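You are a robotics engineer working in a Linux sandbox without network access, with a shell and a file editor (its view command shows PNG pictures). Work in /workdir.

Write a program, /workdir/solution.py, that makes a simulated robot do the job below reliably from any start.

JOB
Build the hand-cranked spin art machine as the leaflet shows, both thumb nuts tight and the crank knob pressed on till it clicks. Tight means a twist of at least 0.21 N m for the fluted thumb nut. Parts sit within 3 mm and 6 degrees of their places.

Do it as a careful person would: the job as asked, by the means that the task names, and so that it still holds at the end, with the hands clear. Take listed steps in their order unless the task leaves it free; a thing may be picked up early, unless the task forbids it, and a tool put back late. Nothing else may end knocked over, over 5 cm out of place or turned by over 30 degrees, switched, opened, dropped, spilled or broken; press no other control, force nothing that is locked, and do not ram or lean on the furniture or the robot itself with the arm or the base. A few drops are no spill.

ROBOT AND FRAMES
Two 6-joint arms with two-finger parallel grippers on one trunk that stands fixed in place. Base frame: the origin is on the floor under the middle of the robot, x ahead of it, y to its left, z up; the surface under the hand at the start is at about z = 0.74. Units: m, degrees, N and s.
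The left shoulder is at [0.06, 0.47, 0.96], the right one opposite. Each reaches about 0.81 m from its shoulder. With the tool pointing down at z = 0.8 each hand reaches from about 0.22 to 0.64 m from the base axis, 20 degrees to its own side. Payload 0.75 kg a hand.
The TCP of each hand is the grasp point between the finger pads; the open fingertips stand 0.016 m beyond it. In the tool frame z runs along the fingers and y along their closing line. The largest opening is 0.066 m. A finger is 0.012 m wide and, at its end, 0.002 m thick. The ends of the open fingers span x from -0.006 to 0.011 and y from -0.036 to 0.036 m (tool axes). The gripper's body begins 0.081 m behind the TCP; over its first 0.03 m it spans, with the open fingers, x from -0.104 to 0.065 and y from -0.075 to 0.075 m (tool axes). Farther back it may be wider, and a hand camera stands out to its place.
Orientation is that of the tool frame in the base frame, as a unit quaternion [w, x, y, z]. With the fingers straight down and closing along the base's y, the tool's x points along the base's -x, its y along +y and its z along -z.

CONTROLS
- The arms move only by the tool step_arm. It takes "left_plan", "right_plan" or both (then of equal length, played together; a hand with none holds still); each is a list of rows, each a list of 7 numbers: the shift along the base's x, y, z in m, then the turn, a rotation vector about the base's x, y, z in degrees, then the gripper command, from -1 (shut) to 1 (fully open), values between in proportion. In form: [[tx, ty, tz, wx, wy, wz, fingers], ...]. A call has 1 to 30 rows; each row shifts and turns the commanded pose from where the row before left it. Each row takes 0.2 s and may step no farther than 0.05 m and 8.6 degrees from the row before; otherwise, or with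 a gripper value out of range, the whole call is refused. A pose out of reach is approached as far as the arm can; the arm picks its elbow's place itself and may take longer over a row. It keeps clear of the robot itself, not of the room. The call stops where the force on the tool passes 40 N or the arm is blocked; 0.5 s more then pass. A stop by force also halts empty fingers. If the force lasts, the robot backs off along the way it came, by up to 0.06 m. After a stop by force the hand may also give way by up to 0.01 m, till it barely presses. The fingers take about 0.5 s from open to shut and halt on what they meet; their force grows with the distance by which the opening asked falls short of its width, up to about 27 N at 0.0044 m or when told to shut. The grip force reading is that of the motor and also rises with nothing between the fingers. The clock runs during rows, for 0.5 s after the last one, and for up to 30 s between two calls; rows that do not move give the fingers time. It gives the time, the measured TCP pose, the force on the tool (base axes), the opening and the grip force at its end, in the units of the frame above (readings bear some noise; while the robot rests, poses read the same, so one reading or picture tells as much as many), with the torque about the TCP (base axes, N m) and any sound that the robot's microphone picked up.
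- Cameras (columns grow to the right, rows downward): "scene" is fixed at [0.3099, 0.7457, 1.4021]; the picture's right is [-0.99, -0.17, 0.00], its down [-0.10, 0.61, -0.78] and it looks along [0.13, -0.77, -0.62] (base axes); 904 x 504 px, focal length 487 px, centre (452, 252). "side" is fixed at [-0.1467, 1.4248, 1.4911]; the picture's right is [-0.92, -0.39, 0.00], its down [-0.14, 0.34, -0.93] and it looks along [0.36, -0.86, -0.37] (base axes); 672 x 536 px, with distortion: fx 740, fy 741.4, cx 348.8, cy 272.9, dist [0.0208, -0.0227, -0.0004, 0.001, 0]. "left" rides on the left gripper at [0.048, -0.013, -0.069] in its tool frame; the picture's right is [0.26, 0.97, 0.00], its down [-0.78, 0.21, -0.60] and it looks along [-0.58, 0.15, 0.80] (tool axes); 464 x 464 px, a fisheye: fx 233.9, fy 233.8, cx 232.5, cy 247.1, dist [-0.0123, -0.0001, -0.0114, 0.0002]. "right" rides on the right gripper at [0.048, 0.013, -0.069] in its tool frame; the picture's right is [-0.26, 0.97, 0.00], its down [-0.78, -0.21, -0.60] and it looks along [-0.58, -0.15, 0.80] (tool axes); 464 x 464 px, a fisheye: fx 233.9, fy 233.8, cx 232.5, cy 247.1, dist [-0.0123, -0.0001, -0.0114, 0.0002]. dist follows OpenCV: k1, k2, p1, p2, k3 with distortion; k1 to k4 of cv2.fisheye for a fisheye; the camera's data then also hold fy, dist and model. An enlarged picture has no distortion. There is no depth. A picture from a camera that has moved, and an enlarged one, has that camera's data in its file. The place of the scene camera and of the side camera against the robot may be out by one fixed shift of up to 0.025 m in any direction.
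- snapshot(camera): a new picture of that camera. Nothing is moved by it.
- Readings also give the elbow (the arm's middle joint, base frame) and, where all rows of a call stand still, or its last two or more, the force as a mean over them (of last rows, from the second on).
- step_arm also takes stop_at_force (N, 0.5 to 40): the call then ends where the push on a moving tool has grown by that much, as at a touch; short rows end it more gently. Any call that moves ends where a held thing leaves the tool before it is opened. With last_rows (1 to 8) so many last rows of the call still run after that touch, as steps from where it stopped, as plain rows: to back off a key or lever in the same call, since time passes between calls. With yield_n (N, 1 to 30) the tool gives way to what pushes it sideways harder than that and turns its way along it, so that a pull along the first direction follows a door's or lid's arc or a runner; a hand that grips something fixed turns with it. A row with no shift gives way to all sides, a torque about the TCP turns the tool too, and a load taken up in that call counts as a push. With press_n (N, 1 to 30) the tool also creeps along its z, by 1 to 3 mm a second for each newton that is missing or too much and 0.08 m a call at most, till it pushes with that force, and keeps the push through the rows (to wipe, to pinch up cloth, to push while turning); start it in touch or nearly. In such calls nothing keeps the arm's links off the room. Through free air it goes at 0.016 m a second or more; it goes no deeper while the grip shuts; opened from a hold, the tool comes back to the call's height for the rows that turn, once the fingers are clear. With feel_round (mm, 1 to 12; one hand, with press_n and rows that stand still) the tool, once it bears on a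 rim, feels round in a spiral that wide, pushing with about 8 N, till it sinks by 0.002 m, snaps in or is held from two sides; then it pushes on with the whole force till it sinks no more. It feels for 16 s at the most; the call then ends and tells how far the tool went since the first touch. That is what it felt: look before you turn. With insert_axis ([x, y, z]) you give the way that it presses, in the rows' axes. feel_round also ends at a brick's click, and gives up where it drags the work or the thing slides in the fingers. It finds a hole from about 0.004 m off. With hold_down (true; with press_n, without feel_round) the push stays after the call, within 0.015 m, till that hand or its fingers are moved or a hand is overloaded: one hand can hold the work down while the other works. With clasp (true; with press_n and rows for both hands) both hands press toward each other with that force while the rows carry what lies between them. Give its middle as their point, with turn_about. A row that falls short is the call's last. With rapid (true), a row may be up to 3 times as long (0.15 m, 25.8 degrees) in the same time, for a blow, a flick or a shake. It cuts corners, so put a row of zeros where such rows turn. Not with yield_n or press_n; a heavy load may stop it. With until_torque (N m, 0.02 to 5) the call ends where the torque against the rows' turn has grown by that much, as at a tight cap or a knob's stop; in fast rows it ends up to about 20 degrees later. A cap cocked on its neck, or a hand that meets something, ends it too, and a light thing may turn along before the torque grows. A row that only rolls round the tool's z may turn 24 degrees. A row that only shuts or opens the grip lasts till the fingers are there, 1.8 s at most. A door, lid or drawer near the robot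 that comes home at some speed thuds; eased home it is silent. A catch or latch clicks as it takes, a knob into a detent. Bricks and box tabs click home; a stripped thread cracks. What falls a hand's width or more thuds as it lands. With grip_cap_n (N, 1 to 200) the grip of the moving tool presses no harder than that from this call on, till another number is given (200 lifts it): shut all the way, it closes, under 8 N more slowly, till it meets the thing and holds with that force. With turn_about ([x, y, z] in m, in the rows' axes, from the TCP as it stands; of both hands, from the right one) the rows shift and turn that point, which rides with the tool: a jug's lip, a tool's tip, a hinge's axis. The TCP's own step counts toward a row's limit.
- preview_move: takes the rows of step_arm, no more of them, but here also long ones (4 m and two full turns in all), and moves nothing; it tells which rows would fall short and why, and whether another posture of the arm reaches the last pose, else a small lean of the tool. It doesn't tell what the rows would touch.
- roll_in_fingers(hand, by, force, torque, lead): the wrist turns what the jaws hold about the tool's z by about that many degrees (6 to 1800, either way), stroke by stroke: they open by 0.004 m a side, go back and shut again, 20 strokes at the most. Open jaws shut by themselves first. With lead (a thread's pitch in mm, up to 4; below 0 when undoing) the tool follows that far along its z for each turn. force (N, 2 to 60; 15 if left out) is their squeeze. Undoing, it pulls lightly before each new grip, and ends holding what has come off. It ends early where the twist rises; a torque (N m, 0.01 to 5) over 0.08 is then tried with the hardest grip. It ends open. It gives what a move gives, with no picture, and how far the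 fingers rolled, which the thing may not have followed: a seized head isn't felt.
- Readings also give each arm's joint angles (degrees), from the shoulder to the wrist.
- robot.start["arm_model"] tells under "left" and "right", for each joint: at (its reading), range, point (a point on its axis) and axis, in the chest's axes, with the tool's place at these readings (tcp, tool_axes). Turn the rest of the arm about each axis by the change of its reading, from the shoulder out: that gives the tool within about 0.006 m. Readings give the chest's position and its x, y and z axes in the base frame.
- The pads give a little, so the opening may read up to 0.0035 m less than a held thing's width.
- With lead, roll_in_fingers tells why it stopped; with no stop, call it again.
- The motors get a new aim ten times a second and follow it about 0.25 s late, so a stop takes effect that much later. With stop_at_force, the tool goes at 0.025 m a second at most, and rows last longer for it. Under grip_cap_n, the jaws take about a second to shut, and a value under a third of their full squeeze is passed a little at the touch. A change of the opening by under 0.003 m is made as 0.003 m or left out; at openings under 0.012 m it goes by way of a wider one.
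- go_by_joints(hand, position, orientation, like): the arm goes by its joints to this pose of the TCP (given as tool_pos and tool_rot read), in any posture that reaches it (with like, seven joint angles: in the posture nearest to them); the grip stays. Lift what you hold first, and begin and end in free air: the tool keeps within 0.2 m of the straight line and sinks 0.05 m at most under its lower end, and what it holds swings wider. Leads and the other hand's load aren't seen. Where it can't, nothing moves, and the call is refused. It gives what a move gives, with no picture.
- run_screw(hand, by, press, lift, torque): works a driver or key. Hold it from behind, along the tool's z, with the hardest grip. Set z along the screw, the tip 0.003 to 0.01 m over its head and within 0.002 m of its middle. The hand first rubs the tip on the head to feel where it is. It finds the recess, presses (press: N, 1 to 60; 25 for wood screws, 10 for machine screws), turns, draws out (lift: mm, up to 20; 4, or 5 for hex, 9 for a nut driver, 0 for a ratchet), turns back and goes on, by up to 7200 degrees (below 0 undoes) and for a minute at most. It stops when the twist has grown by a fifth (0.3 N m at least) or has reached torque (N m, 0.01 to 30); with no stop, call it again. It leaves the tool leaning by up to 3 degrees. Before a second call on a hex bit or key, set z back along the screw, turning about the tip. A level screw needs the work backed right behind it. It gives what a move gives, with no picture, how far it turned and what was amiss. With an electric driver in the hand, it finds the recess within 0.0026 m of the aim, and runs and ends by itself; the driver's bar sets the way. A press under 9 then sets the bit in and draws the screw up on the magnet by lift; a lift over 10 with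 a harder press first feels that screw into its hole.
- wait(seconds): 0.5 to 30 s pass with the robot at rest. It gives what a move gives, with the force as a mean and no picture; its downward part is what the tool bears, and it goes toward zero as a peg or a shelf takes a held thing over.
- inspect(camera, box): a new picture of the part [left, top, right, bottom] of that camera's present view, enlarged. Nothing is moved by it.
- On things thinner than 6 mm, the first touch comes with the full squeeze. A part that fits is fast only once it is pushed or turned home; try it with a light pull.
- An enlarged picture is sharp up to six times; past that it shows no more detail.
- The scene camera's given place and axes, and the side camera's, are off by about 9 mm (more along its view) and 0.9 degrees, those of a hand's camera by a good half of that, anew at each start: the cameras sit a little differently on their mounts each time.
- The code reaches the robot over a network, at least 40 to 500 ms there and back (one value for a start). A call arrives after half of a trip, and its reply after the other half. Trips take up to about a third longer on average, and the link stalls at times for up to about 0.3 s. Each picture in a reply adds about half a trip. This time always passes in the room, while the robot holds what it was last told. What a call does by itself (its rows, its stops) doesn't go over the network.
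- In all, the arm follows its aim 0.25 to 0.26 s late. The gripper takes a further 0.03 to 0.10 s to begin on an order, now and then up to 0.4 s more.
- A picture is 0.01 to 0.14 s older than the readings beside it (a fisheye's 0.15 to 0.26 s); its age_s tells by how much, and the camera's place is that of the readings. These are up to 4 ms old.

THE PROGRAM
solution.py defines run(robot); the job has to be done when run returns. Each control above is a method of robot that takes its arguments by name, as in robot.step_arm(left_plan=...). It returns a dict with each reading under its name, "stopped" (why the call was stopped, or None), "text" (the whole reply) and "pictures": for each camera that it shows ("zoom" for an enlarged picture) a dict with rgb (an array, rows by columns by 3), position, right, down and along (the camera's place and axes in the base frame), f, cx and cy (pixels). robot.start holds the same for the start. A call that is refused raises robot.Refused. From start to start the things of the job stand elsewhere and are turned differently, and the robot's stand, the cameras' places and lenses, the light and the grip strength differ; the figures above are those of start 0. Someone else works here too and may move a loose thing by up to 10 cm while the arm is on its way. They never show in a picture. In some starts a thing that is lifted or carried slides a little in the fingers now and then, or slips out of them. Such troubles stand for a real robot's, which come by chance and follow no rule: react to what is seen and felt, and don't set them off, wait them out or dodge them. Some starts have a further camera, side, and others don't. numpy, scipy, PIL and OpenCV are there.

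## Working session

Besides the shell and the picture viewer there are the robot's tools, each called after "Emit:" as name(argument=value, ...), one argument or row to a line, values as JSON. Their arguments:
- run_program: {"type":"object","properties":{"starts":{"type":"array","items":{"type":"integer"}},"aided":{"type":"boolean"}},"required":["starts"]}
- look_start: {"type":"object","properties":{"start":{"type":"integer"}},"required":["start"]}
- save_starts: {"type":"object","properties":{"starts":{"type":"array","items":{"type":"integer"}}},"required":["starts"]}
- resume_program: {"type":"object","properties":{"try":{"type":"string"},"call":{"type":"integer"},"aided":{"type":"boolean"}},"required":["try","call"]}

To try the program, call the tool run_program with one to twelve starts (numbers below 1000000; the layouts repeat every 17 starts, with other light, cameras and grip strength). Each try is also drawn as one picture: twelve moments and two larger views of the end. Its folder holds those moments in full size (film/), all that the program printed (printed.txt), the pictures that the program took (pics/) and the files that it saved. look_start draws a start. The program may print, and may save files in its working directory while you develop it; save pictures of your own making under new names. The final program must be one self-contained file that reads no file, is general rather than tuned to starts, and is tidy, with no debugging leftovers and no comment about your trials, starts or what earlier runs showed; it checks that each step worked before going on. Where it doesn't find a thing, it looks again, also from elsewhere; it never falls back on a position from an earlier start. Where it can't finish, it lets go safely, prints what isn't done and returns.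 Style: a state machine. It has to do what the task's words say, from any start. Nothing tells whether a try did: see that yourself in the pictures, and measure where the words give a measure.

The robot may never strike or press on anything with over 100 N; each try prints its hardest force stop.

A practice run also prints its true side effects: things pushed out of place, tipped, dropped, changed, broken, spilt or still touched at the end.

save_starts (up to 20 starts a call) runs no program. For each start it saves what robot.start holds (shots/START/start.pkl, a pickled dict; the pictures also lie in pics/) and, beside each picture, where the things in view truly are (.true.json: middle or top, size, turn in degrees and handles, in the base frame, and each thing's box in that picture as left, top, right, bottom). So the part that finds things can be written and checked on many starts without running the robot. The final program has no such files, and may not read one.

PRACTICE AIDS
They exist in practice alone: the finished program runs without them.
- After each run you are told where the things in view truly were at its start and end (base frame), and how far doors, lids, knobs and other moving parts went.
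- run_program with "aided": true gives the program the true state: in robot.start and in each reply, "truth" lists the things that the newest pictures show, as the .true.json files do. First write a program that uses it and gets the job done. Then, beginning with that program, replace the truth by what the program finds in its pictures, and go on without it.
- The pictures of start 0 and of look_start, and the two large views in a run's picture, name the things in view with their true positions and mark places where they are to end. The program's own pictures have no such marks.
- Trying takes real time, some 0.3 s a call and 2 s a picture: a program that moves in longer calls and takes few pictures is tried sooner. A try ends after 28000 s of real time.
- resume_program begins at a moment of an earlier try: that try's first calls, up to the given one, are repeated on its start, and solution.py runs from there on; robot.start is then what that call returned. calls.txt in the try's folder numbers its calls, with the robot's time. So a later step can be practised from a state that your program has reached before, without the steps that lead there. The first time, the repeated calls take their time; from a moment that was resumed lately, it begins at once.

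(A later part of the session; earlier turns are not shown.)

```bash
cd /workdir; cat dev/harness.py; python3 dev/lg.py 029_start49 | head -40
```

```text
"""Dev harness: logging, checkpoints, resume. Settings in /workdir/dev/ctl.json: {"resume": [folder, n], "stop": done, "setbacks": n}"""
import sys,os,json,time,io,traceback; sys.path[:0]=['/workdir/src','/workdir/dev']
os.environ.setdefault('OMP_NUM_THREADS','1')
import pickle,resource,re
import l_task, i_world, f_belief, e_vision, g_arm
from l_task import *
cv2.setNumThreads(1)
np.set_printoptions(precision=1,suppress=True,linewidth=250)
REG={**{'S'+k:v for k,v in SHAPES.items()},**{'Q'+k:v for k,v in SQUARES.items()},**{'U'+k:v for k,v in UNDER_SQUARES.items()},'F1':FINGERS[1],'F-1':FINGERS[-1],'palm':PALM,'deck':DECK,'stand':LEAFLET_STAND}
BACK={id(v):k for k,v in REG.items()}
class P(pickle.Pickler):
    def persistent_id(s,o):
        if isinstance(o,Proxy): return 'robot'
        if isinstance(o,View): return ('view',o.white,o.size,o.f,o.middle,o.fisheye,getattr(o,'radii',None) if o.fisheye else None)
        return BACK.get(id(o))
class U(pickle.Unpickler):
    robot=None
    def persistent_load(s,k):
        if isinstance(k,tuple):
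            v=View.__new__(View); _,v.white,v.size,v.f,v.middle,v.fisheye,v.radii=k; v.angles=np.linspace(0,1.45,3000); return v
        return s.robot if k=='robot' else REG[k]
def loadp(path,robot=None):
    u=U(open(path,'rb')); u.robot=robot; return u.load()
class Halt(Exception): pass
class Proxy:
    def __init__(s,r,n=0): s.r,s.n,s.start,s.Refused,s.t,s.texts=r,n,r.start,r.Refused,0,open('texts.txt','w')
    def __getattr__(s,k):
        f=getattr(s.r,k)
        def g(**a):
            s.n+=1
            try: r=f(**a)
            except s.Refused as e: log('REFUSED',k,e); raise
            s.t=r.get('t',s.t) or s.t
            for p in r.get('pictures',{}).values(): p['n']=s.n
            if 'truth' in r: s.truth=r['truth']
            if k not in('snapshot','inspect'):
                extra=' | '.join(l for l in r['text'].split('\n') if not l.startswith(('left_','right_','chest','t:')))
                print(s.n,k,{x:y for x,y in a.items() if 'plan' not in x},extra,[(x,y) for x,y in r.items() if 'sound' in x],file=s.texts,flush=True)
                if r.get('stopped') or 'out of reach' in extra or k=='roll_in_fingers' or 'press_n' in a or any(w in extra for w in('heard',)): log('  !',k,re.sub(r"\w+ joints allow[^|]*",'',extra)[:300],[(r[x+'_tool_pos'],r[x+'_force']) for x in SIDES if x+'_plan' in a])
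            return r
        return g
LOG=None; R=None; FITS=[]
def log(*a): print('%d %.0fs'%(R.n,R.t),*a,file=LOG,flush=True)
def mm(x): return np.asarray(x)*1e3
def tw(x): return np.r_[x[:3]*1e3,np.degrees(x[3:])]
_v=View.__init__
def vinit(s,p,white=None): _v(s,p,white); s.n=p.get('n',0); s.meta={k:v for k,v in p.items() if k!='rgb'}
View.__init__=vinit
def snap(tag,views,camera,subjects,things):
    FITS.append(dict(n=R.n,tag=tag,views=[(v.n,v.meta,v.white) for v in views],camera=camera,sub=[(t.kind,t.pose,BACK.get(id(t.shape))) for t in subjects],things=[(t.kind,t.pose,BACK.get(id(t.shape))) for t in things if t not in subjects]))
def wrap(cls,name,after,before=None):
    f=getattr(cls,name)
    def g(s,*a,**k):
        b=before(s,*a,**k) if before else None
        r=f(s,*a,**k); after(s,r,b,*a,**k); return r
    setattr(cls,name,g)
def _obs(W,r,b,arm,views,subs):
    if subs:
        log('  obs',arm.side[0],'d',tw(difference(arm.hand,b)),' '.join('%s%s:%.0f'%('' if t in r else '~',t.kind,t.score*100) for t in subs)); snap('obs',views,arm.camera,subs,W.scene(arm))
wrap(World,'observe',_obs,lambda W,arm,v,s:arm.hand)
def _hold(W,r,b,arm,views):
    d=difference(inv(arm.grasp),inv(b)); log('  hold',r,'%.0f'%(arm.held.score*100),'moved(tool)',tw(d),'open %.1f'%(arm.opening*1e3)); sc=W.scene(arm); snap('hold',views,arm.camera,[arm.held],sc)
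wrap(World,'check_hold',_hold,lambda W,arm,v:arm.grasp)
wrap(World,'discover',lambda W,r,b,arm,k:log('  found',[(t.kind,round(t.score*100),tuple(np.round(t.middle*1e3).astype(int).tolist()),round(tilt(t.pose)),*'P'*t.propped) for t in r],'missing',W.missing(),*(('truth',truth_of(BB[0].step.kind)) if W.fallen else ())) or snap('disc',[arm.view],arm.camera,[],W.scene(arm)))
wrap(World,'find_square',lambda W,r,b,arm,g:log('  square',r,'%.1f'%g.square,'vs base %.1f'%((yaw(g.pose)+g.square-yaw(W.base.pose)+45)%90-45)))
wrap(World,'look',lambda W,r,b,arm:[log('  doubted',t.kind,mm(t.pose[:2,3])) for t in W.things if t.doubted and t not in b],lambda W,arm:[t for t in W.things if t.doubted])
wrap(World,'find_leaflet',lambda W,r,b,arm:log('  leaflet',W.leaflet and mm(W.leaflet.pose[:2,3]-W.base.pose[:2,3])))
wrap(Arm,'calibrate_mount',lambda a,r,b:log('  mount',r))
wrap(Arm,'home_in',lambda a,r,b,goal,point,*x,**k:R.n>b and log('  home %.1f in %d'%(r*1e3,R.n-b),tw(difference(a.hand@shift(*point),goal@shift(*point)))),lambda a,*x,**k:R.n)
def off(B): return tw(difference(B.arm.hand@inv(B.arm.grasp),B.goal))
wrap(Builder,'sink',lambda B,r,b,h,*x,**k:log('  sink to %.1f'%(h*1e3),off(B)))
TR=[]
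wrap(Arm,'nudge',lambda a,r,b,*x,**k:a.held and BB and TR.append('(%.1f %.1f|%.1f)'%tuple(off(BB[0])[:3])))
BB=[]
wrap(Builder,'feed',lambda B,r,b,h,*x,**k:log('  feed to %.1f'%(h*1e3),r,''.join(TR),off(B)[3:],'F',B.arm.force),lambda *a,**k:TR.clear())
def _mv(B,m,b):
    if m.part: log('  plan %.1f'%m.cost,m.arm.side,m.part.kind,mm(m.part.pose[:2,3]),'lean %.0f'%(180-tilt(m.part.pose@m.grasp.taken)),'seat' if m.spot is None else 'spot %s tilt %.0f'%(mm(m.spot[:2,3]),tilt(m.spot)),'cpu %.1f'%(time.process_time()-b))
wrap(Builder,'best_move',_mv,lambda B:time.process_time())
wrap(Arm,'roll',lambda a,r,b,d,*x,**k:d>0 and log('  roll %.0f -> %.1f twist %.2f open %.1f'%(d,a.rolled,a.twist,a.opening*1e3),mm(apply(a.hand,ON_AXIS)-BB[0].goal[:3,3])))
wrap(World,'find_turn',lambda W,r,b,arm,w,ri,an:log('  turn',w.kind,r,'%.1f'%wrapped(yaw(w.pose)-yaw(W.base.pose),180)))
wrap(Arm,'follow',lambda a,r,b,*x,**k:a.asked==0 and not a.held and a.force[2]>7 and log('  push',mm(apply(a.hand,(0,0,TIP))),a.force))
wrap(Builder,'twist_home',lambda B,r,b:log('  twisted',r,'%.2f'%B.arm.twist))
wrap(Arm,'take_aim',lambda a,r,b:b and log('  aim',a.side),lambda a:a.astray)
wrap(Builder,'ease',lambda B,r,b:log('  EASE',B.spin))
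_fa=e_vision.fit_alone
def fa(views,camera,thing,things,root,rounds=4):
    b=thing.pose; r=_fa(views,camera,thing,things,root,rounds); log('  alone',thing.kind,'%.0f'%(r.overall*100),tw(difference(thing.pose,b))); snap('alone',views,camera,[thing],things); return r
l_task.fit_alone=fa
Thing.propped=False
def truth_of(kind):
    name={'bush':'bush','pillar':'pillar','bridge':'bridge','teal bottle':'bottle','pink bottle':'bottle','canvas':'mini canvas','cradle':'cradle'}.get(kind,kind); T=getattr(R,'__dict__',{}).get('truth') or []
    T=T.get('things',T) if isinstance(T,dict) else T
    return [(np.round(mm(t['centre'])).astype(int).tolist(),t['yaw'],t['tilt']) for t in T if name in t['name']]
def inject(B,rng):
    arm=B.arm; play=arm.play
    def p(rows,**o):
        del arm.play; k=int(rng.integers(1,len(rows)+1)); rows=np.array(rows)[:k+2][-30:] if len(rows)<=30 else np.array(rows)[:min(k+2,30)]; k=min(k,len(rows)-1)
        g=np.r_[np.full(k,-1.),np.full(len(rows)-k,min(1,2*(arm.opening+.008)/OPEN-1))]
        arm.read(R.step_arm(**{arm.side+'_plan':np.c_[rows,g].tolist()})); arm.read(R.step_arm(**{arm.side+'_plan':[[0,0,0,0,0,0,1 if arm.opening>.05 else g[-1]]]})); arm.aim,arm.way,arm.astray=forward(arm.side,arm.q)[0],np.zeros(6),True
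        arm.own_things(); log('DROP',arm.held.kind,k,mm(arm.held.middle)); raise Stopped('injected')
    arm.play=p
def run(robot):
    global LOG,R
    ctl=json.load(open('/workdir/dev/ctl.json')); LOG=open('log.txt','w'); os.makedirs('ck',exist_ok=True); R=Proxy(robot)
    if ctl.get('resume') and robot.start.get('t',0)>0:
        folder,n=ctl['resume'][os.getcwd().split('start')[-1]]; R.n=n; B,name=loadp('/workdir/runs/%s/ck/%d.pkl'%(folder,n),R); state=getattr(B,name); B.tight=getattr(B,'tight',False); [setattr(a,'clicked',getattr(a,'clicked',False)) for a in B.world.arms.values()]; exec(ctl.get('exec',''),globals(),{'B':B})
        if ctl.get('state'): state=getattr(B,ctl['state'])
    else: B=Builder(R); state=B.calibrate
    start=int(os.getcwd().split('start')[-1]); rng=np.random.default_rng(start+ctl.get('seed',0)); dropped=set(); lo,hi,prob=ctl.get('drops',{}).get(str(start),(0,0,0))
    BB.append(B); setbacks=0; t0=time.time()
    try:
        while state:
            name=state.__name__
            if ctl.get('nonuts') and B.done in(9,10) and name=='choose': B.done=11
            if name in('choose','insert','tighten','press','release','take','survey','check','finish'): P(open('ck/%d.pkl'%R.n,'wb')).dump((B,name))
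            if B.done>=ctl.get('stop',99) or hi and B.done>hi: break
            if B.tries['in vain']>=ctl.get('searches',9) or B.world.setbacks>=ctl.get('setbacks',99) or name=='give_up' and hi:
                if hi and B.done in(9,10,11,12,15,16) and not B.arm.held and name in('choose','give_up'): log('SETBACK SKIP',B.step.kind); B.begin(B.done+1); state=B.choose; continue
                if name!='recover': break
            if name=='carry' and lo<=B.done<=hi and B.done not in dropped and B.move.spot is None:
                dropped.add(B.done)
                if rng.random()<prob and not B.arm.astray and all(a.parked or a is B.arm for a in B.world.arms.values()): inject(B,rng)
            log(name.upper(),B.done,B.step.kind)
            try: state=state()
            except (Setback,robot.Refused,np.linalg.LinAlgError) as e:
                log('SETBACK',e); B.trouble,state=e,B.recover; setbacks+=1
    except Exception: log('CRASH',traceback.format_exc())
    log('END done',B.done,'real %.0f cpu %.0f rss %d'%(time.time()-t0,time.process_time(),resource.getrusage(0).ru_maxrss/1024)); pickle.dump(FITS,open('fits.pkl','wb'))
029_start49 |0@78 feed20@121 
   121(162s) SETBACK the bush does not go on
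   feed18@146 
   146(188s) SETBACK the bush does not go on
   feed19@175 
   175(220s) SETBACK the bush does not go on
   put_back sd 
   237 ! step_arm right hand out of reach, approached as far as the arm can: row 4 (row 4: joint 2 at its end (1 is at the shoulder); sho
   237(302s) SETBACK the arm does not get there
   272(345s) SETBACK the bush is not in its seat
   ease ease 
   340(434s) SETBACK the bush does not go home
   341(436s) END done 0 real 735 cpu 63 rss 176
```

```bash
cd /workdir; W=260 python3 dev/lg.py 029_start49 0 150 | cut -c1-260 | head -120; ls runs/029_start49
```

```text
0 CALIBRATE 0 bush
1 aim right
3 aim left
7 mount True
8 obs l d [5.4 -5.9 -0.4 -1.4 -1.9 -1.1] base:87
12 obs l d [-0.7 -0.6 -0.4 -0.2 0.1 0.5] base:90
16 obs l d [-0.4 -0.7 0 -0.3 -0.2 0.5] base:82
21 mount True
22 obs r d [2.6 1.9 0.2 1.8 0.3 -0.7] base:83
26 obs r d [1.4 -0.3 -0.2 0 -0.1 0.1] base:89
30 obs r d [0.3 -0.3 -1. 0 0.2 -0.1] base:88
30 SURVEY 0 bush
33 obs r d [0.1 0.1 0.4 0 0 0.3] base:84
33 leaflet [254.6 -74.1]
40 obs r d [-0.2 0.1 0.1 0 0 0 ] teal bottle:92 cradle:93 crank gear:75 knob:97 bush:76 nut:81 nut:87
40 found [('teal bottle', 92, (315, -446, 784), 0), ('cradle', 93, (420, -259, 752), 0), ('crank gear', 75, (571, -309, 767), 0), ('knob', 97, (286, 111, 752), 87), ('bush', 76, (281, -212, 744), 0), ('nut', 81, (275, -370, 750), 0), ('nut', 87, (296, -145, 75
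43 obs r d [0.3 -0.6 -0.1 0 0. 0.1] cradle:88 crank gear:75
44 obs r d [0.2 -0.4 -0.3 0.1 0 0 ] bridge:98 spindle gear:89
44 found [('bridge', 98, (581, -5, 750), 0), ('spindle gear', 89, (638, -413, 775), 0)] missing ['bush', 'pillar', 'double gear', 'pink bottle', 'bowl', 'canvas', 'ring', 'crank arm']
47 obs r d [0.2 -0.4 -0.4 -0.1 0 0 ] crank gear:66 spindle gear:70
50 obs r d [0. 0 0.2 0 0 0. ] double gear:90
50 found [('double gear', 90, (511, -513, 755), 0)] missing ['bush', 'pillar', 'pink bottle', 'bowl', 'canvas', 'ring', 'crank arm']
53 obs r d [0 -0.2 0.1 0 0 0. ] base:84
53 obs r d [0.3 -0.3 -0.1 0 0.1 0 ] teal bottle:82 cradle:89 crank gear:76 bush:83 nut:92 double gear:86
55 obs r d [-0.1 -0.1 0 0 0. 0 ] pink bottle:72 knob:83
55 found [('pink bottle', 72, (393, -444, 784), 0), ('knob', 83, (389, -301, 752), 87)] missing ['bush', 'pillar', 'bowl', 'canvas', 'ring', 'crank arm']
59 obs l d [-0.4 0.2 0.2 0 0 -0.1] base:87
59 obs l d [0.5 -0.2 0.2 0 0.2 0 ] knob:91 nut:93 bridge:94
64 obs l d [0.2 -0.6 0.8 0.1 0.1 0 ] bowl:73 pillar:79 bush:82 crank arm:77 pillar:84 bush:72
64 found [('bowl', 73, (364, 325, 766), 0), ('pillar', 79, (287, -79, 761), 0), ('bush', 82, (310, 211, 744), 0), ('crank arm', 77, (500, 222, 754), 0), ('pillar', 84, (251, 54, 760), 0), ('bush', 72, (247, 186, 744), 0)] missing ['canvas', 'ring']
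67 obs l d [-0.3 -2.1 -0.5 0 -0.1 -1.1] base:82
67 obs l d [0.3 1.3 0.4 -0.1 0.1 0.5] bridge:98 crank arm:74
67 obs l d [-0.3 -0.3 0.2 0.1 -0.1 0 ] ring:84
67 found [('ring', 84, (646, 391, 748), 0)] missing ['canvas']
70 obs l d [0.7 0 0.4 0.1 -0.2 0.1] crank arm:74 ring:88
70 found [] missing ['canvas']
73 obs l d [-0.4 0.7 -0.5 0.2 0 0.2] base:88
73 obs l d [-0.2 0.4 0.4 0 0.1 0 ] bowl:74 bush:100 ~crank arm:59 ring:90
74 found [] missing ['canvas']
78 obs r d [0.1 -0.3 -0.3 -0.1 0 0 ] base:91
78 obs r d [0.1 0.4 -0.1 0.1 0.1 -0.1] teal bottle:95 cradle:88 crank gear:76 bush:99 nut:91 nut:90 ~bridge:100 pink bottle:72 knob:82 pillar:96
78 obs r d [0. 0 0 0. 0 -0.] canvas:100
78 found [('canvas', 100, (395, -340, 748), 0)] missing []
78 CHOOSE 0 bush
78 plan 1.7 right bush [280.9 -212.3] lean 4 seat cpu 1.9
78 APPROACH 0 bush
81 obs r d [-0.1 -0.5 0.4 0.2 0.1 0 ] teal bottle:91 ~cradle:0 ~crank gear:0 bush:100 nut:90 nut:77 double gear:87 pink bottle:65 ~knob:51 canvas:100
82 obs r d [-0.1 0 0.2 0 0. 0 ] bush:81
82 plan 1.5 right bush [281. -212.3] lean 4 seat cpu 2.0
82 TAKE 0 bush
83 home 2.2 in 1 [-1.9 -0.8 -0.7 0.7 -0.2 0.3]
87 obs r d [0.1 0.4 0.2 0 0 0 ] bush:79
90 home 1.8 in 1 [-1.2 -1.3 0 -0.2 0.4 -0.1]
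95 hold True 87 moved(tool) [0.3 -0.8 0.5 -1.3 19.4 2. ] open 18.7
95 CARRY 0 bush
96 INSERT 0 bush
99 hold True 82 moved(tool) [0.2 0.1 -0.2 -0.5 0.2 0.4] open 18.7
99 obs r d [0.6 0.4 -0.4 0 0.1 0 ] base:92
100 sink to 41.0 [-0.2 0.9 41.5 0.1 -0.1 0.2]
101 sink to 37.0 [0.3 0.5 37.4 0 -0.1 0 ]
121 feed to 27.0 False (0.2 -0.1|35.9)(-0.7 -0.4|33.6)(0.1 -0.7|31.4)(0.9 -0.3|30.7)(1.2 -0.1|30.2)(1.4 0.5|29.3)(1.5 0.6|28.7)(1.6 0.7|28.6)(1.6 0.6|28.6)(1.7 0.6|28.5)(1.8 0.8|28.4)(1.7 0.8|28.4)(1.6 0.7|28.4)(1.7 0.7|28.4)(1.7 0.6|28.4)(1.6 0.6|28.4)(1.7 0.
121 SETBACK the bush does not go on
121 RECOVER 0 bush
122 CARRY 0 bush
123 INSERT 0 bush
126 hold True 83 moved(tool) [-0.1 0 0.1 -0.2 0.3 0.2] open 18.7
126 obs r d [0.1 0.1 0 0 0. 0 ] base:91
127 sink to 41.0 [0.8 0 40.5 0.2 0 -0.2]
128 sink to 37.0 [-0.2 -0.2 37.3 0 0.1 0 ]
146 feed to 27.0 False (0.1 -0.1|34.3)(0.1 -0.8|31.7)(1.1 0.1|30.5)(1.4 0.3|30.1)(1.3 0.3|30.1)(1.3 0.3|30.1)(1.4 0.5|30.1)(1.6 0.6|30.1)(1.9 1.0|28.4)(1.8 0.8|28.5)(1.7 0.8|28.9)(1.7 0.8|28.9)(1.6 0.7|29.0)(1.6 0.7|28.8)(1.9 0.9|28.2)(1.9 0.8|28.1)(2.0 0.9|28
146 SETBACK the bush does not go on
146 RECOVER 0 bush
147 CARRY 0 bush
148 INSERT 0 bush
calls.txt
ck
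film
film.png
fits.pkl
log.txt
pics
printed.txt
solution.py
texts.txt
```

```bash
cd /workdir; cat dev/fv.py; python3 dev/fv.py 029_start49 87:obs:1 95:hold:0 95:hold:1 99:hold:1 126:hold:1 ; cat dev/rh.py
```

```text
"""fv.py RUN n[:tag][:view index] ... -> dev/m.png"""
from harness import *
from viz import overlay,sheet
import glob
def pic(run,n,meta,white):
    r='/workdir/runs/'+run
    calls=[int(l.split()[0]) for l in open(r+'/calls.txt') if 'snapshot' in l or 'inspect' in l]
    fs=sorted(glob.glob(r+'/pics/*.png'),key=lambda f:int(os.path.basename(f).split('_')[0]))
    return View(dict(meta,rgb=cv2.imread(fs[calls.index(n)-len(calls)])[...,::-1]),white)
def mk(l): return [Thing(k,p,REG[s]) for k,p,s in l]
if __name__=='__main__':
    run=sys.argv[1]; F=pickle.load(open('/workdir/runs/%s/fits.pkl'%run.split(',')[0],'rb')); ims=[]; sc=float(os.environ.get('S',1))
    for a in sys.argv[2:]:
        n,tag,vi=(a.split(':')+['',''])[:3]
        fs=[f for f in F if f['n']==int(n) and f['tag'].startswith(tag)]; f=fs[-1]; subs=mk(f['sub']); th=subs+mk(f['things'])
        if not tag: subs=[t for t in th if t.kind in KIT or t.kind in('base','finger')]
        for k,v in enumerate(f['views']):
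            if vi=='' or int(vi)==k:
                V=pic(run,*v); im=overlay(V,f['camera'],subs,th,scale=sc*464/V.rgb.shape[0],gamma=.6,spacing=6); ims.append(cv2.putText(im,a,(4,16),0,.55,(255,0,0),1))
    sheet(ims,int(os.environ.get('C',3)))
"""rh.py RUN n... | RUNGLOB kind : redo hold checks"""
from fv import *
import harness,types
harness.log=lambda *a:None; harness.snap=lambda *a:None
ims=[]
for r in sorted(glob.glob('/workdir/runs/%s*'%sys.argv[1])):
  run=os.path.basename(r); F=pickle.load(open(r+'/fits.pkl','rb'))
  for f in F:
    if f['tag']=='hold' and (f['sub'][0][0] in sys.argv[2:] or str(f['n']) in sys.argv[2:]):
        t=mk(f['sub'])[0]; th=mk(f['things']); hand=[x for x in th if x.kind=='palm'][0].pose
        arm=types.SimpleNamespace(hand=hand,held=t,camera=f['camera'],grasp=inv(t.pose)@hand,opening=0); b=arm.grasp
        W=World.__new__(World); W.scene=lambda a:th+[t]; V=[pic(run,*v) for v in f['views']]; t0=time.time()
        ok=W.check_hold(arm,V); t.pose=hand@inv(arm.grasp)
        print(run,f['n'],ok,'%.0f'%(t.score*100),tw(difference(inv(arm.grasp),inv(b))),'%.1fs'%(time.time()-t0))
        ims.append(cv2.putText(overlay(V[-1],f['camera'],[t],th+[t],scale=.6,gamma=.6,spacing=6),run[4:]+' %d'%f['n'],(4,16),0,.55,(255,0,0),1))
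sheet(ims[:20],5)
```

View /workdir/dev/m.png

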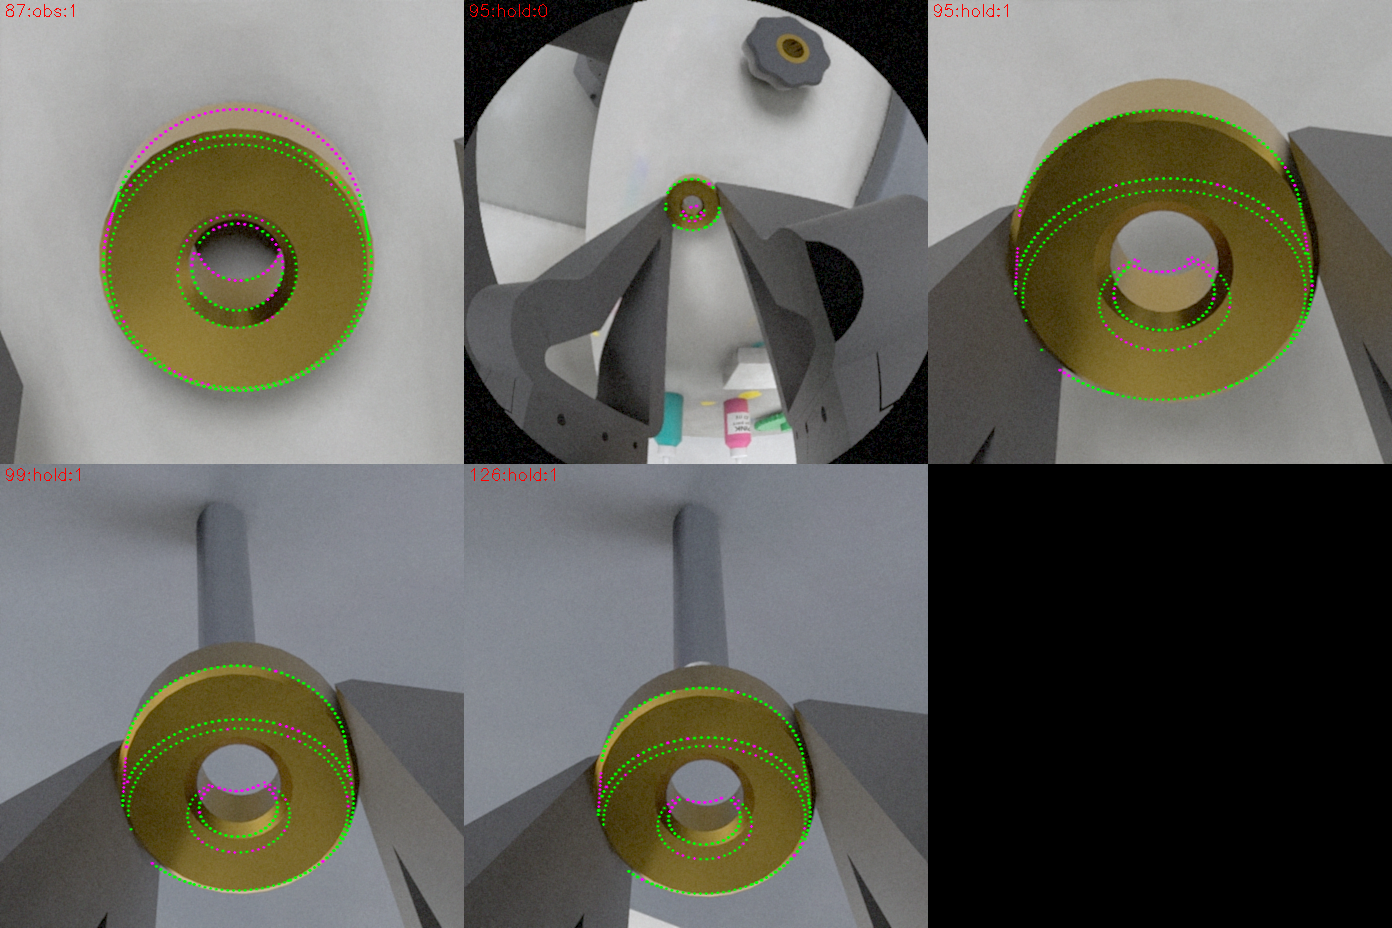

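```bash
cd /workdir; cat src/e_vision.py
```

```text
from d_parts import *


# ---------------------------------------------------------------- fitting shapes to the edges in pictures

TABLE_Z = 0.74
INDEPENDENT_EDGES = 20
HUES = {"orange": (25, 11), "yellow": (54, 11), "brass": (42, 14), "green": (135, 20), "teal": (175, 14),
        "blue": (213, 16), "purple": (275, 20), "pink": (338, 12), "red": (357, 10)}
GLOSSY = ("teal", "pink")
GREYS = {"table": 1.0, "white": 1.3, "paper": 1.6, "slate": 0.42, "black": 0.27, "steel": 0.0}
COLOURS = [None, *GREYS, *HUES]
SHADE = np.array([0.0, *GREYS.values(), *[0.0] * len(HUES)])


def hue_sat_value(rgb):
    hsv = cv2.cvtColor(rgb.astype(np.float32).reshape(-1, 1, 3), cv2.COLOR_RGB2HSV).reshape(rgb.shape)
    return hsv[..., 0], hsv[..., 1] * hsv[..., 2] / (hsv[..., 2] + 12), hsv[..., 2]


def likeness(colour, hue, sat):
    """How well hues and saturations suit a colour, from 0 to 1."""
    if colour in HUES:
        middle, width = HUES[colour]
        off = np.abs((hue - middle + 180) % 360 - 180) / width
        return np.clip(2 - off, 0, 1) * np.clip((sat - (0.07 if colour in GLOSSY else 0.17)) / 0.2, 0, 1)
    return np.clip((0.55 - sat) / 0.25, 0, 1)


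class View:
    """One picture with its lens, rid of its colour cast."""

    def __init__(self, picture, white=None):
        rgb = np.asarray(picture["rgb"], np.float32)
        if white is None:
            some = rgb[:len(rgb) // 2:3, ::3].reshape(-1, 3)
            _, sat, value = hue_sat_value(some)
            some = np.vstack([some[(sat < 0.3) & (value > 70) & (value < 245)], np.ones(3)])
            some = some[some.mean(1) >= np.percentile(some.mean(1), 60)]
            white = np.median(some / some.mean(1, keepdims=True), 0).astype(np.float32)
        self.rgb, self.white = rgb / white, white
        self.size = np.array(self.rgb.shape[1::-1])
        self.f = np.array([picture["f"], picture.get("fy", picture["f"])])
        self.middle = np.array([picture["cx"], picture["cy"]]) - 0.5
        u, _, vt = np.linalg.svd(np.array([picture["right"], picture["down"], picture["along"]]).T)
        self.given = pose(u @ vt, picture["position"])
        self.fisheye = picture.get("model") == "fisheye"
        self.angles = np.linspace(0, 1.45, 3000)
        if self.fisheye:
            self.radii = self.angles * np.polyval([*picture["dist"][::-1], 1], self.angles ** 2)

    def project(self, points):
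        if not self.fisheye:
            return points[:, :2] / np.maximum(points[:, 2:], 1e-4) * self.f + self.middle
        off = np.maximum(np.linalg.norm(points[:, :2], axis=1), 1e-9)
        radius = np.interp(np.arctan2(off, points[:, 2]), self.angles, self.radii)
        return points[:, :2] * (radius / off)[:, None] * self.f + self.middle

    def rays(self, pixels):
        flat = (np.asarray(pixels, float) - self.middle) / self.f
        radius = np.maximum(np.linalg.norm(flat, axis=1), 1e-9)
        angle = np.interp(radius, self.radii, self.angles) if self.fisheye else np.arctan(radius)
        return np.c_[flat * (np.sin(angle) / radius)[:, None], np.cos(angle)]

    def shows(self, pixels, margin=3.0):
        inside = ((pixels >= margin) & (pixels <= self.size - 1 - margin)).all(1)
        if self.fisheye:
            inside &= np.linalg.norm(pixels - self.middle, axis=1) < 1.05 * self.f[0] - margin
        return inside

    def sample(self, pixels):
        return cv2.remap(self.rgb, pixels.astype(np.float32), None, cv2.INTER_CUBIC, borderMode=cv2.BORDER_REPLICATE)


class Thing:
    def __init__(self, kind, at=None, shape=None):
        self.kind, self.shape, self.pose = kind, shape or SHAPES[kind], at
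        self.seat, self.home, self.score, self.square = None, None, 0.0, 0.0
        self.doubted = self.propped = False

    @property
    def middle(self):
        return apply(self.pose, self.shape.centre)

    @property
    def points(self):
        return apply(self.pose, self.shape.points)

    def correct(self, twist):
        self.pose = twisted(self.pose, twist)


def hand_things(hand, opening):
    """The fingers and the palm."""
    return [*(Thing("finger", hand @ shift(y=side * opening / 2), FINGERS[side]) for side in (-1, 1)),
            Thing("palm", hand, PALM)]


def cast(things, eye, rays):
    """For rays from the eye: the distance, colour number, normal and index of the thing that each meets first."""
    down = rays[:, 2] < -1e-3
    depth = np.where(down, (TABLE_Z - 0.0005 - eye[2]) / np.minimum(rays[:, 2], -1e-3), FAR)
    colour, normal, owner = down.astype(int), np.tile(UP, (len(rays), 1)), np.full(len(rays), -1)
    for k, thing in enumerate(things):
        R = thing.pose[:3, :3]
        near = near_sphere(eye, rays, apply(thing.pose, thing.shape.centre), thing.shape.radius)
        if not len(near):
            continue
        local_eye, local = (eye - thing.pose[:3, 3]) @ R, rays[near] @ R
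        for solid in thing.shape.solids:
            close = near_sphere(local_eye, local, solid.body.centre, solid.body.radius)
            if not len(close):
                continue
            met, t, normals = solid.hit(local_eye, local[close])
            index = near[close[met]]
            first = t < depth[index]
            index = index[first]
            depth[index], normal[index], owner[index] = t[first], normals[first] @ R.T, k
            colour[index] = COLOURS.index(solid.colour)
    return depth, colour, normal, owner


class Edges:
    """Points on the edges of some things that a view should show, with the colours on both sides."""

    def __init__(self, view, camera, subjects, things, spacing=5.0, most=260):
        self.view = view
        eye, back = camera[:3, 3], inv(camera)
        found = [np.zeros((0, 7))]
        for k, thing in enumerate(subjects):
            local_eye = apply(inv(thing.pose), eye)
            away = np.linalg.norm(thing.shape.centre - local_eye)
            step = max(spacing * away / view.f[0], thing.shape.radius / 50)
            outline = thing.shape.outline(local_eye, step)
            found.append(np.c_[apply(thing.pose, outline[:, :3]), outline[:, 3:] @ thing.pose[:3, :3].T,
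                               np.full(len(outline), k)])
        found = np.vstack(found)
        seen = apply(back, found[:, :3])
        found = found[view.shows(view.project(seen)) & (seen[:, 2] > 0.01)]
        to = found[:, :3] - eye
        away = np.linalg.norm(to, axis=1)
        found = found[cast(things, eye, to / away[:, None])[0] > away - 2e-4]
        pixels = view.project(apply(back, found[:, :3]))
        along = view.project(apply(back, found[:, :3] + 1e-4 * found[:, 3:6])) - pixels
        across = np.c_[-along[:, 1], along[:, 0]] / np.maximum(np.linalg.norm(along, axis=1), 1e-9)[:, None]
        probes = np.vstack([pixels + offset * across for offset in (-2.5, -0.1, 0.1, 2.5)])
        depth, colour, normal, _ = (x.reshape(4, len(found), *x.shape[1:])
                                    for x in cast(things, eye, view.rays(probes) @ camera[:3, :3].T))
        bends = (normal[:-1] * normal[1:]).sum(-1)
        jumps = np.abs(np.diff(depth, axis=0)) > 0.004
        plain = (colour[0] == colour[1]) & (colour[2] == colour[3]) & (colour > 0).all(0)
        border = colour[1] != colour[2]
        crease = ~border & ((bends[1] < 0.85) | jumps[1]) & (bends[0] > 0.8) & (bends[2] > 0.8)
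        shade = SHADE[colour[1:3]] * (0.72 + 0.28 * normal[1:3, :, 2])
        contrast = np.log((shade[1] + 1e-3) / (shade[0] + 1e-3)) * (shade > 0).all(0)
        faint = border & (shade > 0).all(0) & (np.abs(contrast) < 0.14)
        keep = []
        for k in range(len(subjects)):
            own = np.flatnonzero(plain & (border | crease) & ~faint & (found[:, 6] == k))
            keep.append(own[np.linspace(0, len(own) - 1, min(len(own), most)).astype(int)])
        keep = np.concatenate(keep)
        self.points, self.owner = found[keep, :3], found[keep, 6].astype(int)
        self.pixels, self.across = pixels[keep], across[keep]
        self.before, self.after, self.border = colour[1][keep], colour[2][keep], border[keep]
        self.rises = np.sign(contrast[keep]) * self.border
        self.cools = np.diff(colour[1:3, keep] == COLOURS.index("slate"), axis=0)[0] * -self.rises * \
            (SHADE[colour[1:3, keep]].max(0) >= 1)
        moved = [view.project(apply(back, self.points + 1e-5 * axis)) for axis in np.eye(3)]
        self.gain = np.stack([((m - self.pixels) * self.across).sum(1) / 1e-5 for m in moved], 1)
        self.slack = np.hypot(1.1, 0.00025 * np.linalg.norm(self.gain, axis=1))

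    def search(self, reach):
        """Looks across each edge. Gives how well each half-pixel step suits it, and the exact offsets."""
        steps = np.arange(-2 * int(reach) - 7, 2 * int(reach) + 8) / 2
        where = self.pixels[:, None] + steps[None, :, None] * self.across[:, None]
        beside = 0.8 * self.across[:, None, ::-1] * [1, -1]
        rgb = np.clip(sum(self.view.sample(where + k * beside) for k in (-1, 0, 1)) / 3, 0, 255)
        change = rgb[:, 2:] - rgb[:, :-2]
        light = change @ np.array([0.3, 0.59, 0.11], np.float32)
        slope = np.sqrt(light ** 2 + 0.15 * ((change - light[..., None]) ** 2).sum(-1))
        left, mid, right = slope[:, 3:-5], slope[:, 4:-4], slope[:, 5:-3]
        hue, sat, value = hue_sat_value(rgb)
        fits = []
        for colours, part in ((self.before, np.s_[1:-9]), (self.after, np.s_[9:-1])):
            fit = np.ones_like(mid)
            for c in np.unique(colours):
                rows = colours == c
                fit[rows] = likeness(COLOURS[c], hue[rows, part], sat[rows, part])
                if COLOURS[c] in GLOSSY:
                    fit[rows] = np.maximum(fit[rows], 0.5 * (sat[rows, part] < 0.25))
            fits.append(0.04 + 0.96 * fit)
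        ratio = np.log((value[:, 9:-1] + 8) / (value[:, 1:-9] + 8))
        order = np.where(self.rises[:, None] == 0, 1, np.clip(0.1 + self.rises[:, None] * ratio / 0.08, 0.04, 1))
        blue = np.log((rgb[..., 2] + 8) / (rgb[..., 0] + 8))
        cooler = np.clip(self.cools[:, None] * (blue[:, 9:-1] - blue[:, 1:-9]) / 0.06, 0.1, 1)
        order = np.where(self.cools[:, None] == 0, order, cooler * (0.6 + 0.4 * order))
        floor = np.where(self.border, 0.05, 0.025)[:, None] * value[:, 5:-5] + 1.5
        strength = mid ** 2 / (mid ** 2 + floor ** 2)
        strength = strength * np.minimum(1, (mid / np.maximum(ndimage.maximum_filter1d(mid, 13), 1e-6)) ** 2 * 1.5)
        shown = self.view.shows(where[:, 5:-5].reshape(-1, 2), 2).reshape(mid.shape)
        between = np.clip(0.25 * (left - right) / np.minimum(left - 2 * mid + right, -1e-6), -0.3, 0.3)
        return (mid >= left) * (mid > right) * shown * strength * fits[0] * fits[1] * order, steps[5:-5] + between


def spread(mm, degrees):
    """Standard deviations of a pose as a square root of its covariance."""
    return np.diag(np.r_[np.broadcast_to(mm, 3) / 1e3, np.radians(np.broadcast_to(degrees, 3))])


def rarity(edges, owner, count):
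    """Weights for edge points: the few that fix a direction count for more than the many along a straight edge."""
    points, gain = (np.vstack([getattr(e, name) for e in edges]) for name in ("points", "gain"))
    gain = gain / np.maximum(np.linalg.norm(gain, axis=1, keepdims=True), 1e-9)
    weight = np.ones(len(points))
    for k in range(count):
        own = owner == k
        if own.sum() > 12:
            arm = points[own] - points[own].mean(0)
            J = np.c_[gain[own], np.cross(arm, gain[own]) / np.sqrt((arm ** 2).sum(1).mean())]
            leverage = (J @ np.linalg.inv(J.T @ J + 0.01 * len(J) * np.eye(6)) * J).sum(1)
            weight[own] = np.minimum(leverage / leverage.mean(), 3)
    return weight


def vote(score, J, trust):
    """A coarse search along the directions in which the prediction is least sure. Gives the step and its grain."""
    u, s, vt = np.linalg.svd(J, full_matrices=False)
    sway = s / np.sqrt(len(J))
    count = int(min((sway > 1.0).sum(), 3))
    if count == 0:
        return np.zeros(J.shape[1]), 1.5
    grain = max(1.2, np.prod(5.2 * sway[:count]) ** (1 / count) / (17, 34, 17)[count - 1], *sway[count:count + 1] * 0.7)
    grids = [np.arange(-int(2.6 * w / grain), int(2.6 * w / grain) + 1) * grain / w for w in sway[:count]]
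    tries = np.stack(np.meshgrid(*grids), -1).reshape(-1, count)
    tries = tries[(tries ** 2).sum(1) <= 2.9 ** 2]
    rows = np.linspace(0, len(J) - 1, min(len(J), 300)).astype(int)
    wide = np.minimum(ndimage.gaussian_filter1d(score[rows], 2 * grain, mode="constant") * 5 * grain, 1)
    index = np.rint(2 * tries @ (u[rows, :count] * s[:count]).T + score.shape[1] // 2).astype(int)
    total = wide[np.arange(len(rows)), np.clip(index, 0, score.shape[1] - 1)] @ trust[rows] / trust[rows].sum()
    return tries[np.argmax(total - 0.004 * (tries ** 2).sum(1))] @ vt[:count], 1.3 * grain


class Fit:
    """Moves the camera and the subjects till their edges lie on those in the views, which share one camera pose.

    The root spans the twists that are deemed possible: six rows for the camera, then six for each subject.
    The riders are things that move with the camera."""

    def __init__(self, views, camera, subjects, things, root, rounds=4, start=0.0, riders=()):
        self.camera, self.subjects, self.root, self.sway = camera, subjects, root, 0.0
        self.value, self.covariance = np.zeros(root.shape[1]), np.eye(root.shape[1])
        self.support, self.count = np.zeros(len(subjects)), np.zeros(len(subjects))
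        self.advance(self.value + start)
        grain = 1.5
        for turn in range(rounds):
            scene = things + [Thing(rider.kind, self.camera @ inv(camera) @ rider.pose, rider.shape) for rider in riders]
            edges = [e for e in (Edges(view, self.camera, subjects, scene) for view in views) if len(e.points)]
            if sum(len(e.points) for e in edges) < 6:
                return
            J = np.vstack([self.columns(e) for e in edges]) @ root
            self.sway = np.percentile(np.linalg.norm(J, axis=1), 90)
            reach = 3 + 2 * grain if turn else np.clip(3 * self.sway, 5, 70)
            score, offset = (np.vstack(part) for part in zip(*(e.search(reach) for e in edges)))
            owner = np.concatenate([e.owner for e in edges])
            trust = np.concatenate([np.where(e.border, 1.0, 0.5) for e in edges]) * rarity(edges, owner, len(subjects))
            step = np.zeros(len(self.value))
            if not turn:
                step, grain = vote(score, J, trust)
            best = np.argsort(-score, axis=1)[:, :8]
            score, offset = np.take_along_axis(score, best, 1), np.take_along_axis(offset, best, 1)
            self.count = np.bincount(owner, trust, len(subjects))
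            share = trust * np.minimum(INDEPENDENT_EDGES / self.count[owner], 1)
            for width in np.geomspace(grain, max(grain / 2.5, 0.6), 8):
                miss = offset - (J @ step)[:, None]
                near = score * np.exp(-0.5 * (miss / width) ** 2)
                weight = near / (near.sum(1, keepdims=True) + 0.15) * share[:, None] / (0.5 + 0.4 * width) ** 2
                information = J.T @ (J * weight.sum(1)[:, None]) + np.eye(len(step))
                step += np.linalg.solve(information, J.T @ (weight * miss).sum(1) - self.value - step)
            self.advance(step)
            self.covariance = np.linalg.inv(information)
            slack = np.concatenate([e.slack for e in edges])[:, None]
            match = np.minimum((score * np.exp(-0.5 * ((offset - (J @ step)[:, None]) / slack) ** 2)).max(1) * 2, 1)
            self.support = np.bincount(owner, match * trust, len(subjects)) / np.maximum(self.count, 1)
            moved = np.sqrt(np.mean((J @ step) ** 2))
            if moved < 0.4 and grain < 1.6:
                return
            grain = max(grain / 2, 1.0, min(moved / 4, 4))

    @property
    def overall(self):
        return self.support @ self.count / max(self.count.sum(), 20)

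    def columns(self, edges):
        """How far each edge point moves across its edge for each twist."""
        J = np.zeros((len(edges.points), len(self.subjects) + 1, 6))
        origins = np.array([thing.pose[:3, 3] for thing in self.subjects])[edges.owner]
        J[:, 0] = -np.c_[edges.gain, np.cross(edges.points - self.camera[:3, 3], edges.gain)]
        J[np.arange(len(J)), edges.owner + 1] = np.c_[edges.gain, np.cross(edges.points - origins, edges.gain)]
        return J.reshape(len(J), -1)

    def advance(self, step):
        self.value += step
        twists = (self.root @ step).reshape(-1, 6)
        self.camera = twisted(self.camera, twists[0])
        for thing, twist in zip(self.subjects, twists[1:]):
            thing.correct(twist)


def fit_alone(views, camera, thing, things, root, rounds=4):
    """Fits one thing from a known camera pose."""
    return Fit(views, camera, [thing], [thing, *(t for t in things if t is not thing)], np.vstack([0 * root, root]), rounds)
```

```bash
cd /workdir; cat src/d_parts.py | head -75; cat dev/viz.py
```

```text
from c_solids import *


# ---------------------------------------------------------------- the kit's parts and the hand (mm)

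PLATE_TOP, PIN_TOP, STUD_TOP, HOLDER_TOP = 16, 50, 75, 30.3
SPINDLE_X, MIDDLE_X, CRANK_X, STUD_X, HOLDER_Y = -56, 12, 85, 158, 50
BUSH_FOOT, GEAR_FOOT, BRIDGE_FOOT, BRIDGE_TOP, RING_FOOT = 17, 25, 57, 65, 43.6
CRANK_THROW, KNOB_TOP = 38, 35.4


def teeth(colour, count, z0, z1, root, tip):
    corners = [(r, side * width / 2, z) for r, width in ((root - 0.6, 5.4), (tip, 1.2)) for side in (-1, 1)
               for z in (z0 + 2, z1 - 2)] + [(r, 0, z) for r in (root - 0.6, tip) for z in (z0, z1)]
    return [Solid(colour, Hull(np.array(corners) @ rot_z(360 * k / count).T)) for k in range(count)]


def square_end(colour, z0, z1):
    return [Solid(colour, block(z0, z1 - 1.6, 11, 11)), Solid(colour, block(z1 - 1.6, z1, 11, 11, taper=1.6))]


def spacer(colour, radius, height, bore):
    return turned(colour, [(0, radius - 0.5), (0.5, radius), (height - 0.5, radius), (height, radius - 0.5)],
                  [(0, bore + 1), (1, bore), (height - 1, bore), (height, bore + 1)])


def base_solids():
    solids = [Solid("slate", block(3, PLATE_TOP - 0.7, 360, 143.6)),
              Solid("slate", block(PLATE_TOP - 0.7, PLATE_TOP, 360, 143.6, taper=0.7))]
    for colour, y in (("teal", HOLDER_Y), ("pink", -HOLDER_Y)):
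        solids += turned(colour, [(PLATE_TOP, 20.5), (HOLDER_TOP - 0.9, 20.5), (HOLDER_TOP, 19.6)],
                         [(PLATE_TOP, 15.6), (HOLDER_TOP - 0.9, 15.6), (HOLDER_TOP, 16.5)], (-STUD_X, y))
    for x in (-STUD_X, STUD_X):
        solids += turned("steel", [(PLATE_TOP, 4), (STUD_TOP - 1.5, 4), (STUD_TOP, 2.8)], at=(x, 0))
    for x in (SPINDLE_X, MIDDLE_X, CRANK_X):
        solids += turned("steel", [(PLATE_TOP, 3), (PIN_TOP - 1.3, 3), (PIN_TOP, 1.7)], at=(x, 0))
    return solids


def bridge_solids():
    holes = [Cone(0, 8, r, at=(x, 0)) for x, r in ((-STUD_X, 4.7), (STUD_X, 4.7), (SPINDLE_X, 8.7), (CRANK_X, 8.7))]
    boss = turned("white", [(8, 14), (18.5, 14), (20, 12.5)], [(8, 8.7), (20, 8.7)], (SPINDLE_X, 0))
    return [Solid("white", block(0, 8, 352.4, 45.2), *holes), *boss]


def nut_solids():
    lobe = [(x, side * y, z) for x, y, z in ((12, 5, 6), (12, 5, 19.8), (15.4, 1.8, 7.3), (15.4, 1.8, 18.5),
                                             (14.2, 1.8, 6), (14.2, 1.8, 19.8)) for side in (-1, 1)]
    return [Solid("black", Cone(0, 6, 8.9), Cone(0, 6, 4)), Solid("black", Cone(6, 19.8, 13.5), Cone(6, 19.8, 6)),
            Solid("brass", Cone(6, 19.8, 6), Cone(6, 19.8, 3.9)),
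            *[Solid("black", Hull(np.array(lobe) @ rot_z(45 * k).T)) for k in range(8)]]


def bottle_solids(colour):
    return turned(colour, [(0, 14), (1, 14.9), (56, 14.9), (64, 9.2)]) + \
        turned("white", [(64, 9.4), (74.5, 9.4), (76, 4), (88, 2.5)])


def cradle_solids():
    solids = [Solid("purple", Cone(0, 13, 17)), Solid("purple", block(13, 17, 109.8, 57.4))]
    for end in (-1, 1):
        solids.append(Solid("purple", block(17, 24, 3.6, 57.4, (end * 53.1, 0))))
        solids += [Solid("purple", block(17, 24, 33, 2.4, (end * 34.8, side * 27.5))) for side in (-1, 1)]
    return solids


def crank_arm_solids():
    return [Solid("orange", Cone(0, 13.6, 13.85), block(0, 13.6, 11.7, 11.7)),
            Solid("orange", block(0, 9.7, CRANK_THROW - 7, 17.6, (CRANK_THROW / 2 + 3.5, 0))),
            Solid("orange", Cone(0, 9.7, 8.8, at=(CRANK_THROW, 0))),
            *turned("steel", [(9.7, 3.95), (26.8, 3.95), (27.8, 3)], at=(CRANK_THROW, 0))]


def finger_solids(side):
    knuckle = [(12.65, 3.8, -20), (12.85, 17.75, -20), (-16.6, 3.35, -20), (-17, 14, -20)]
import sys; sys.path[:0]=['/workdir/src','/workdir/dev']
from e_vision import *
import pickle
np.set_printoptions(precision=2,suppress=True,linewidth=200)
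def overlay(view,camera,subjects,things,scale=2,gamma=.7,spacing=4):
    im=(255*(np.clip(view.rgb,0,255)/255)**gamma).astype(np.uint8)
    im=cv2.resize(im,None,fx=scale,fy=scale,interpolation=cv2.INTER_CUBIC)
    e=Edges(view,camera,subjects,things,spacing=spacing,most=2000) if subjects else None
    if e and len(e.points):
        sc,off=e.search(3); m=(sc*np.exp(-.5*(off/e.slack[:,None])**2)).max(1)
        for p,k in zip(e.pixels,m):
            q=((p+.5)*scale-.5)*16
            cv2.circle(im,(int(q[0]),int(q[1])),12,(0,255,0) if k>.3 else (255,0,255),-1,cv2.LINE_AA,4)
    return im
def sheet(ims,cols,path='/workdir/dev/m.png'):
    h=max(i.shape[0] for i in ims); w=max(i.shape[1] for i in ims)
    out=np.zeros((h*((len(ims)+cols-1)//cols),w*cols,3),np.uint8)
    for k,i in enumerate(ims): out[k//cols*h:k//cols*h+i.shape[0],k%cols*w:k%cols*w+i.shape[1]]=i
    cv2.imwrite(path,out[...,::-1])
def tpose(t): return pose(rot_z(t['yaw']),(*t['centre'][:2],t['foot_top_z'][0]))
def truth(L):
    tr=L[0]['r']['truth']; return tr['things'] if isinstance(tr,dict) else tr
```

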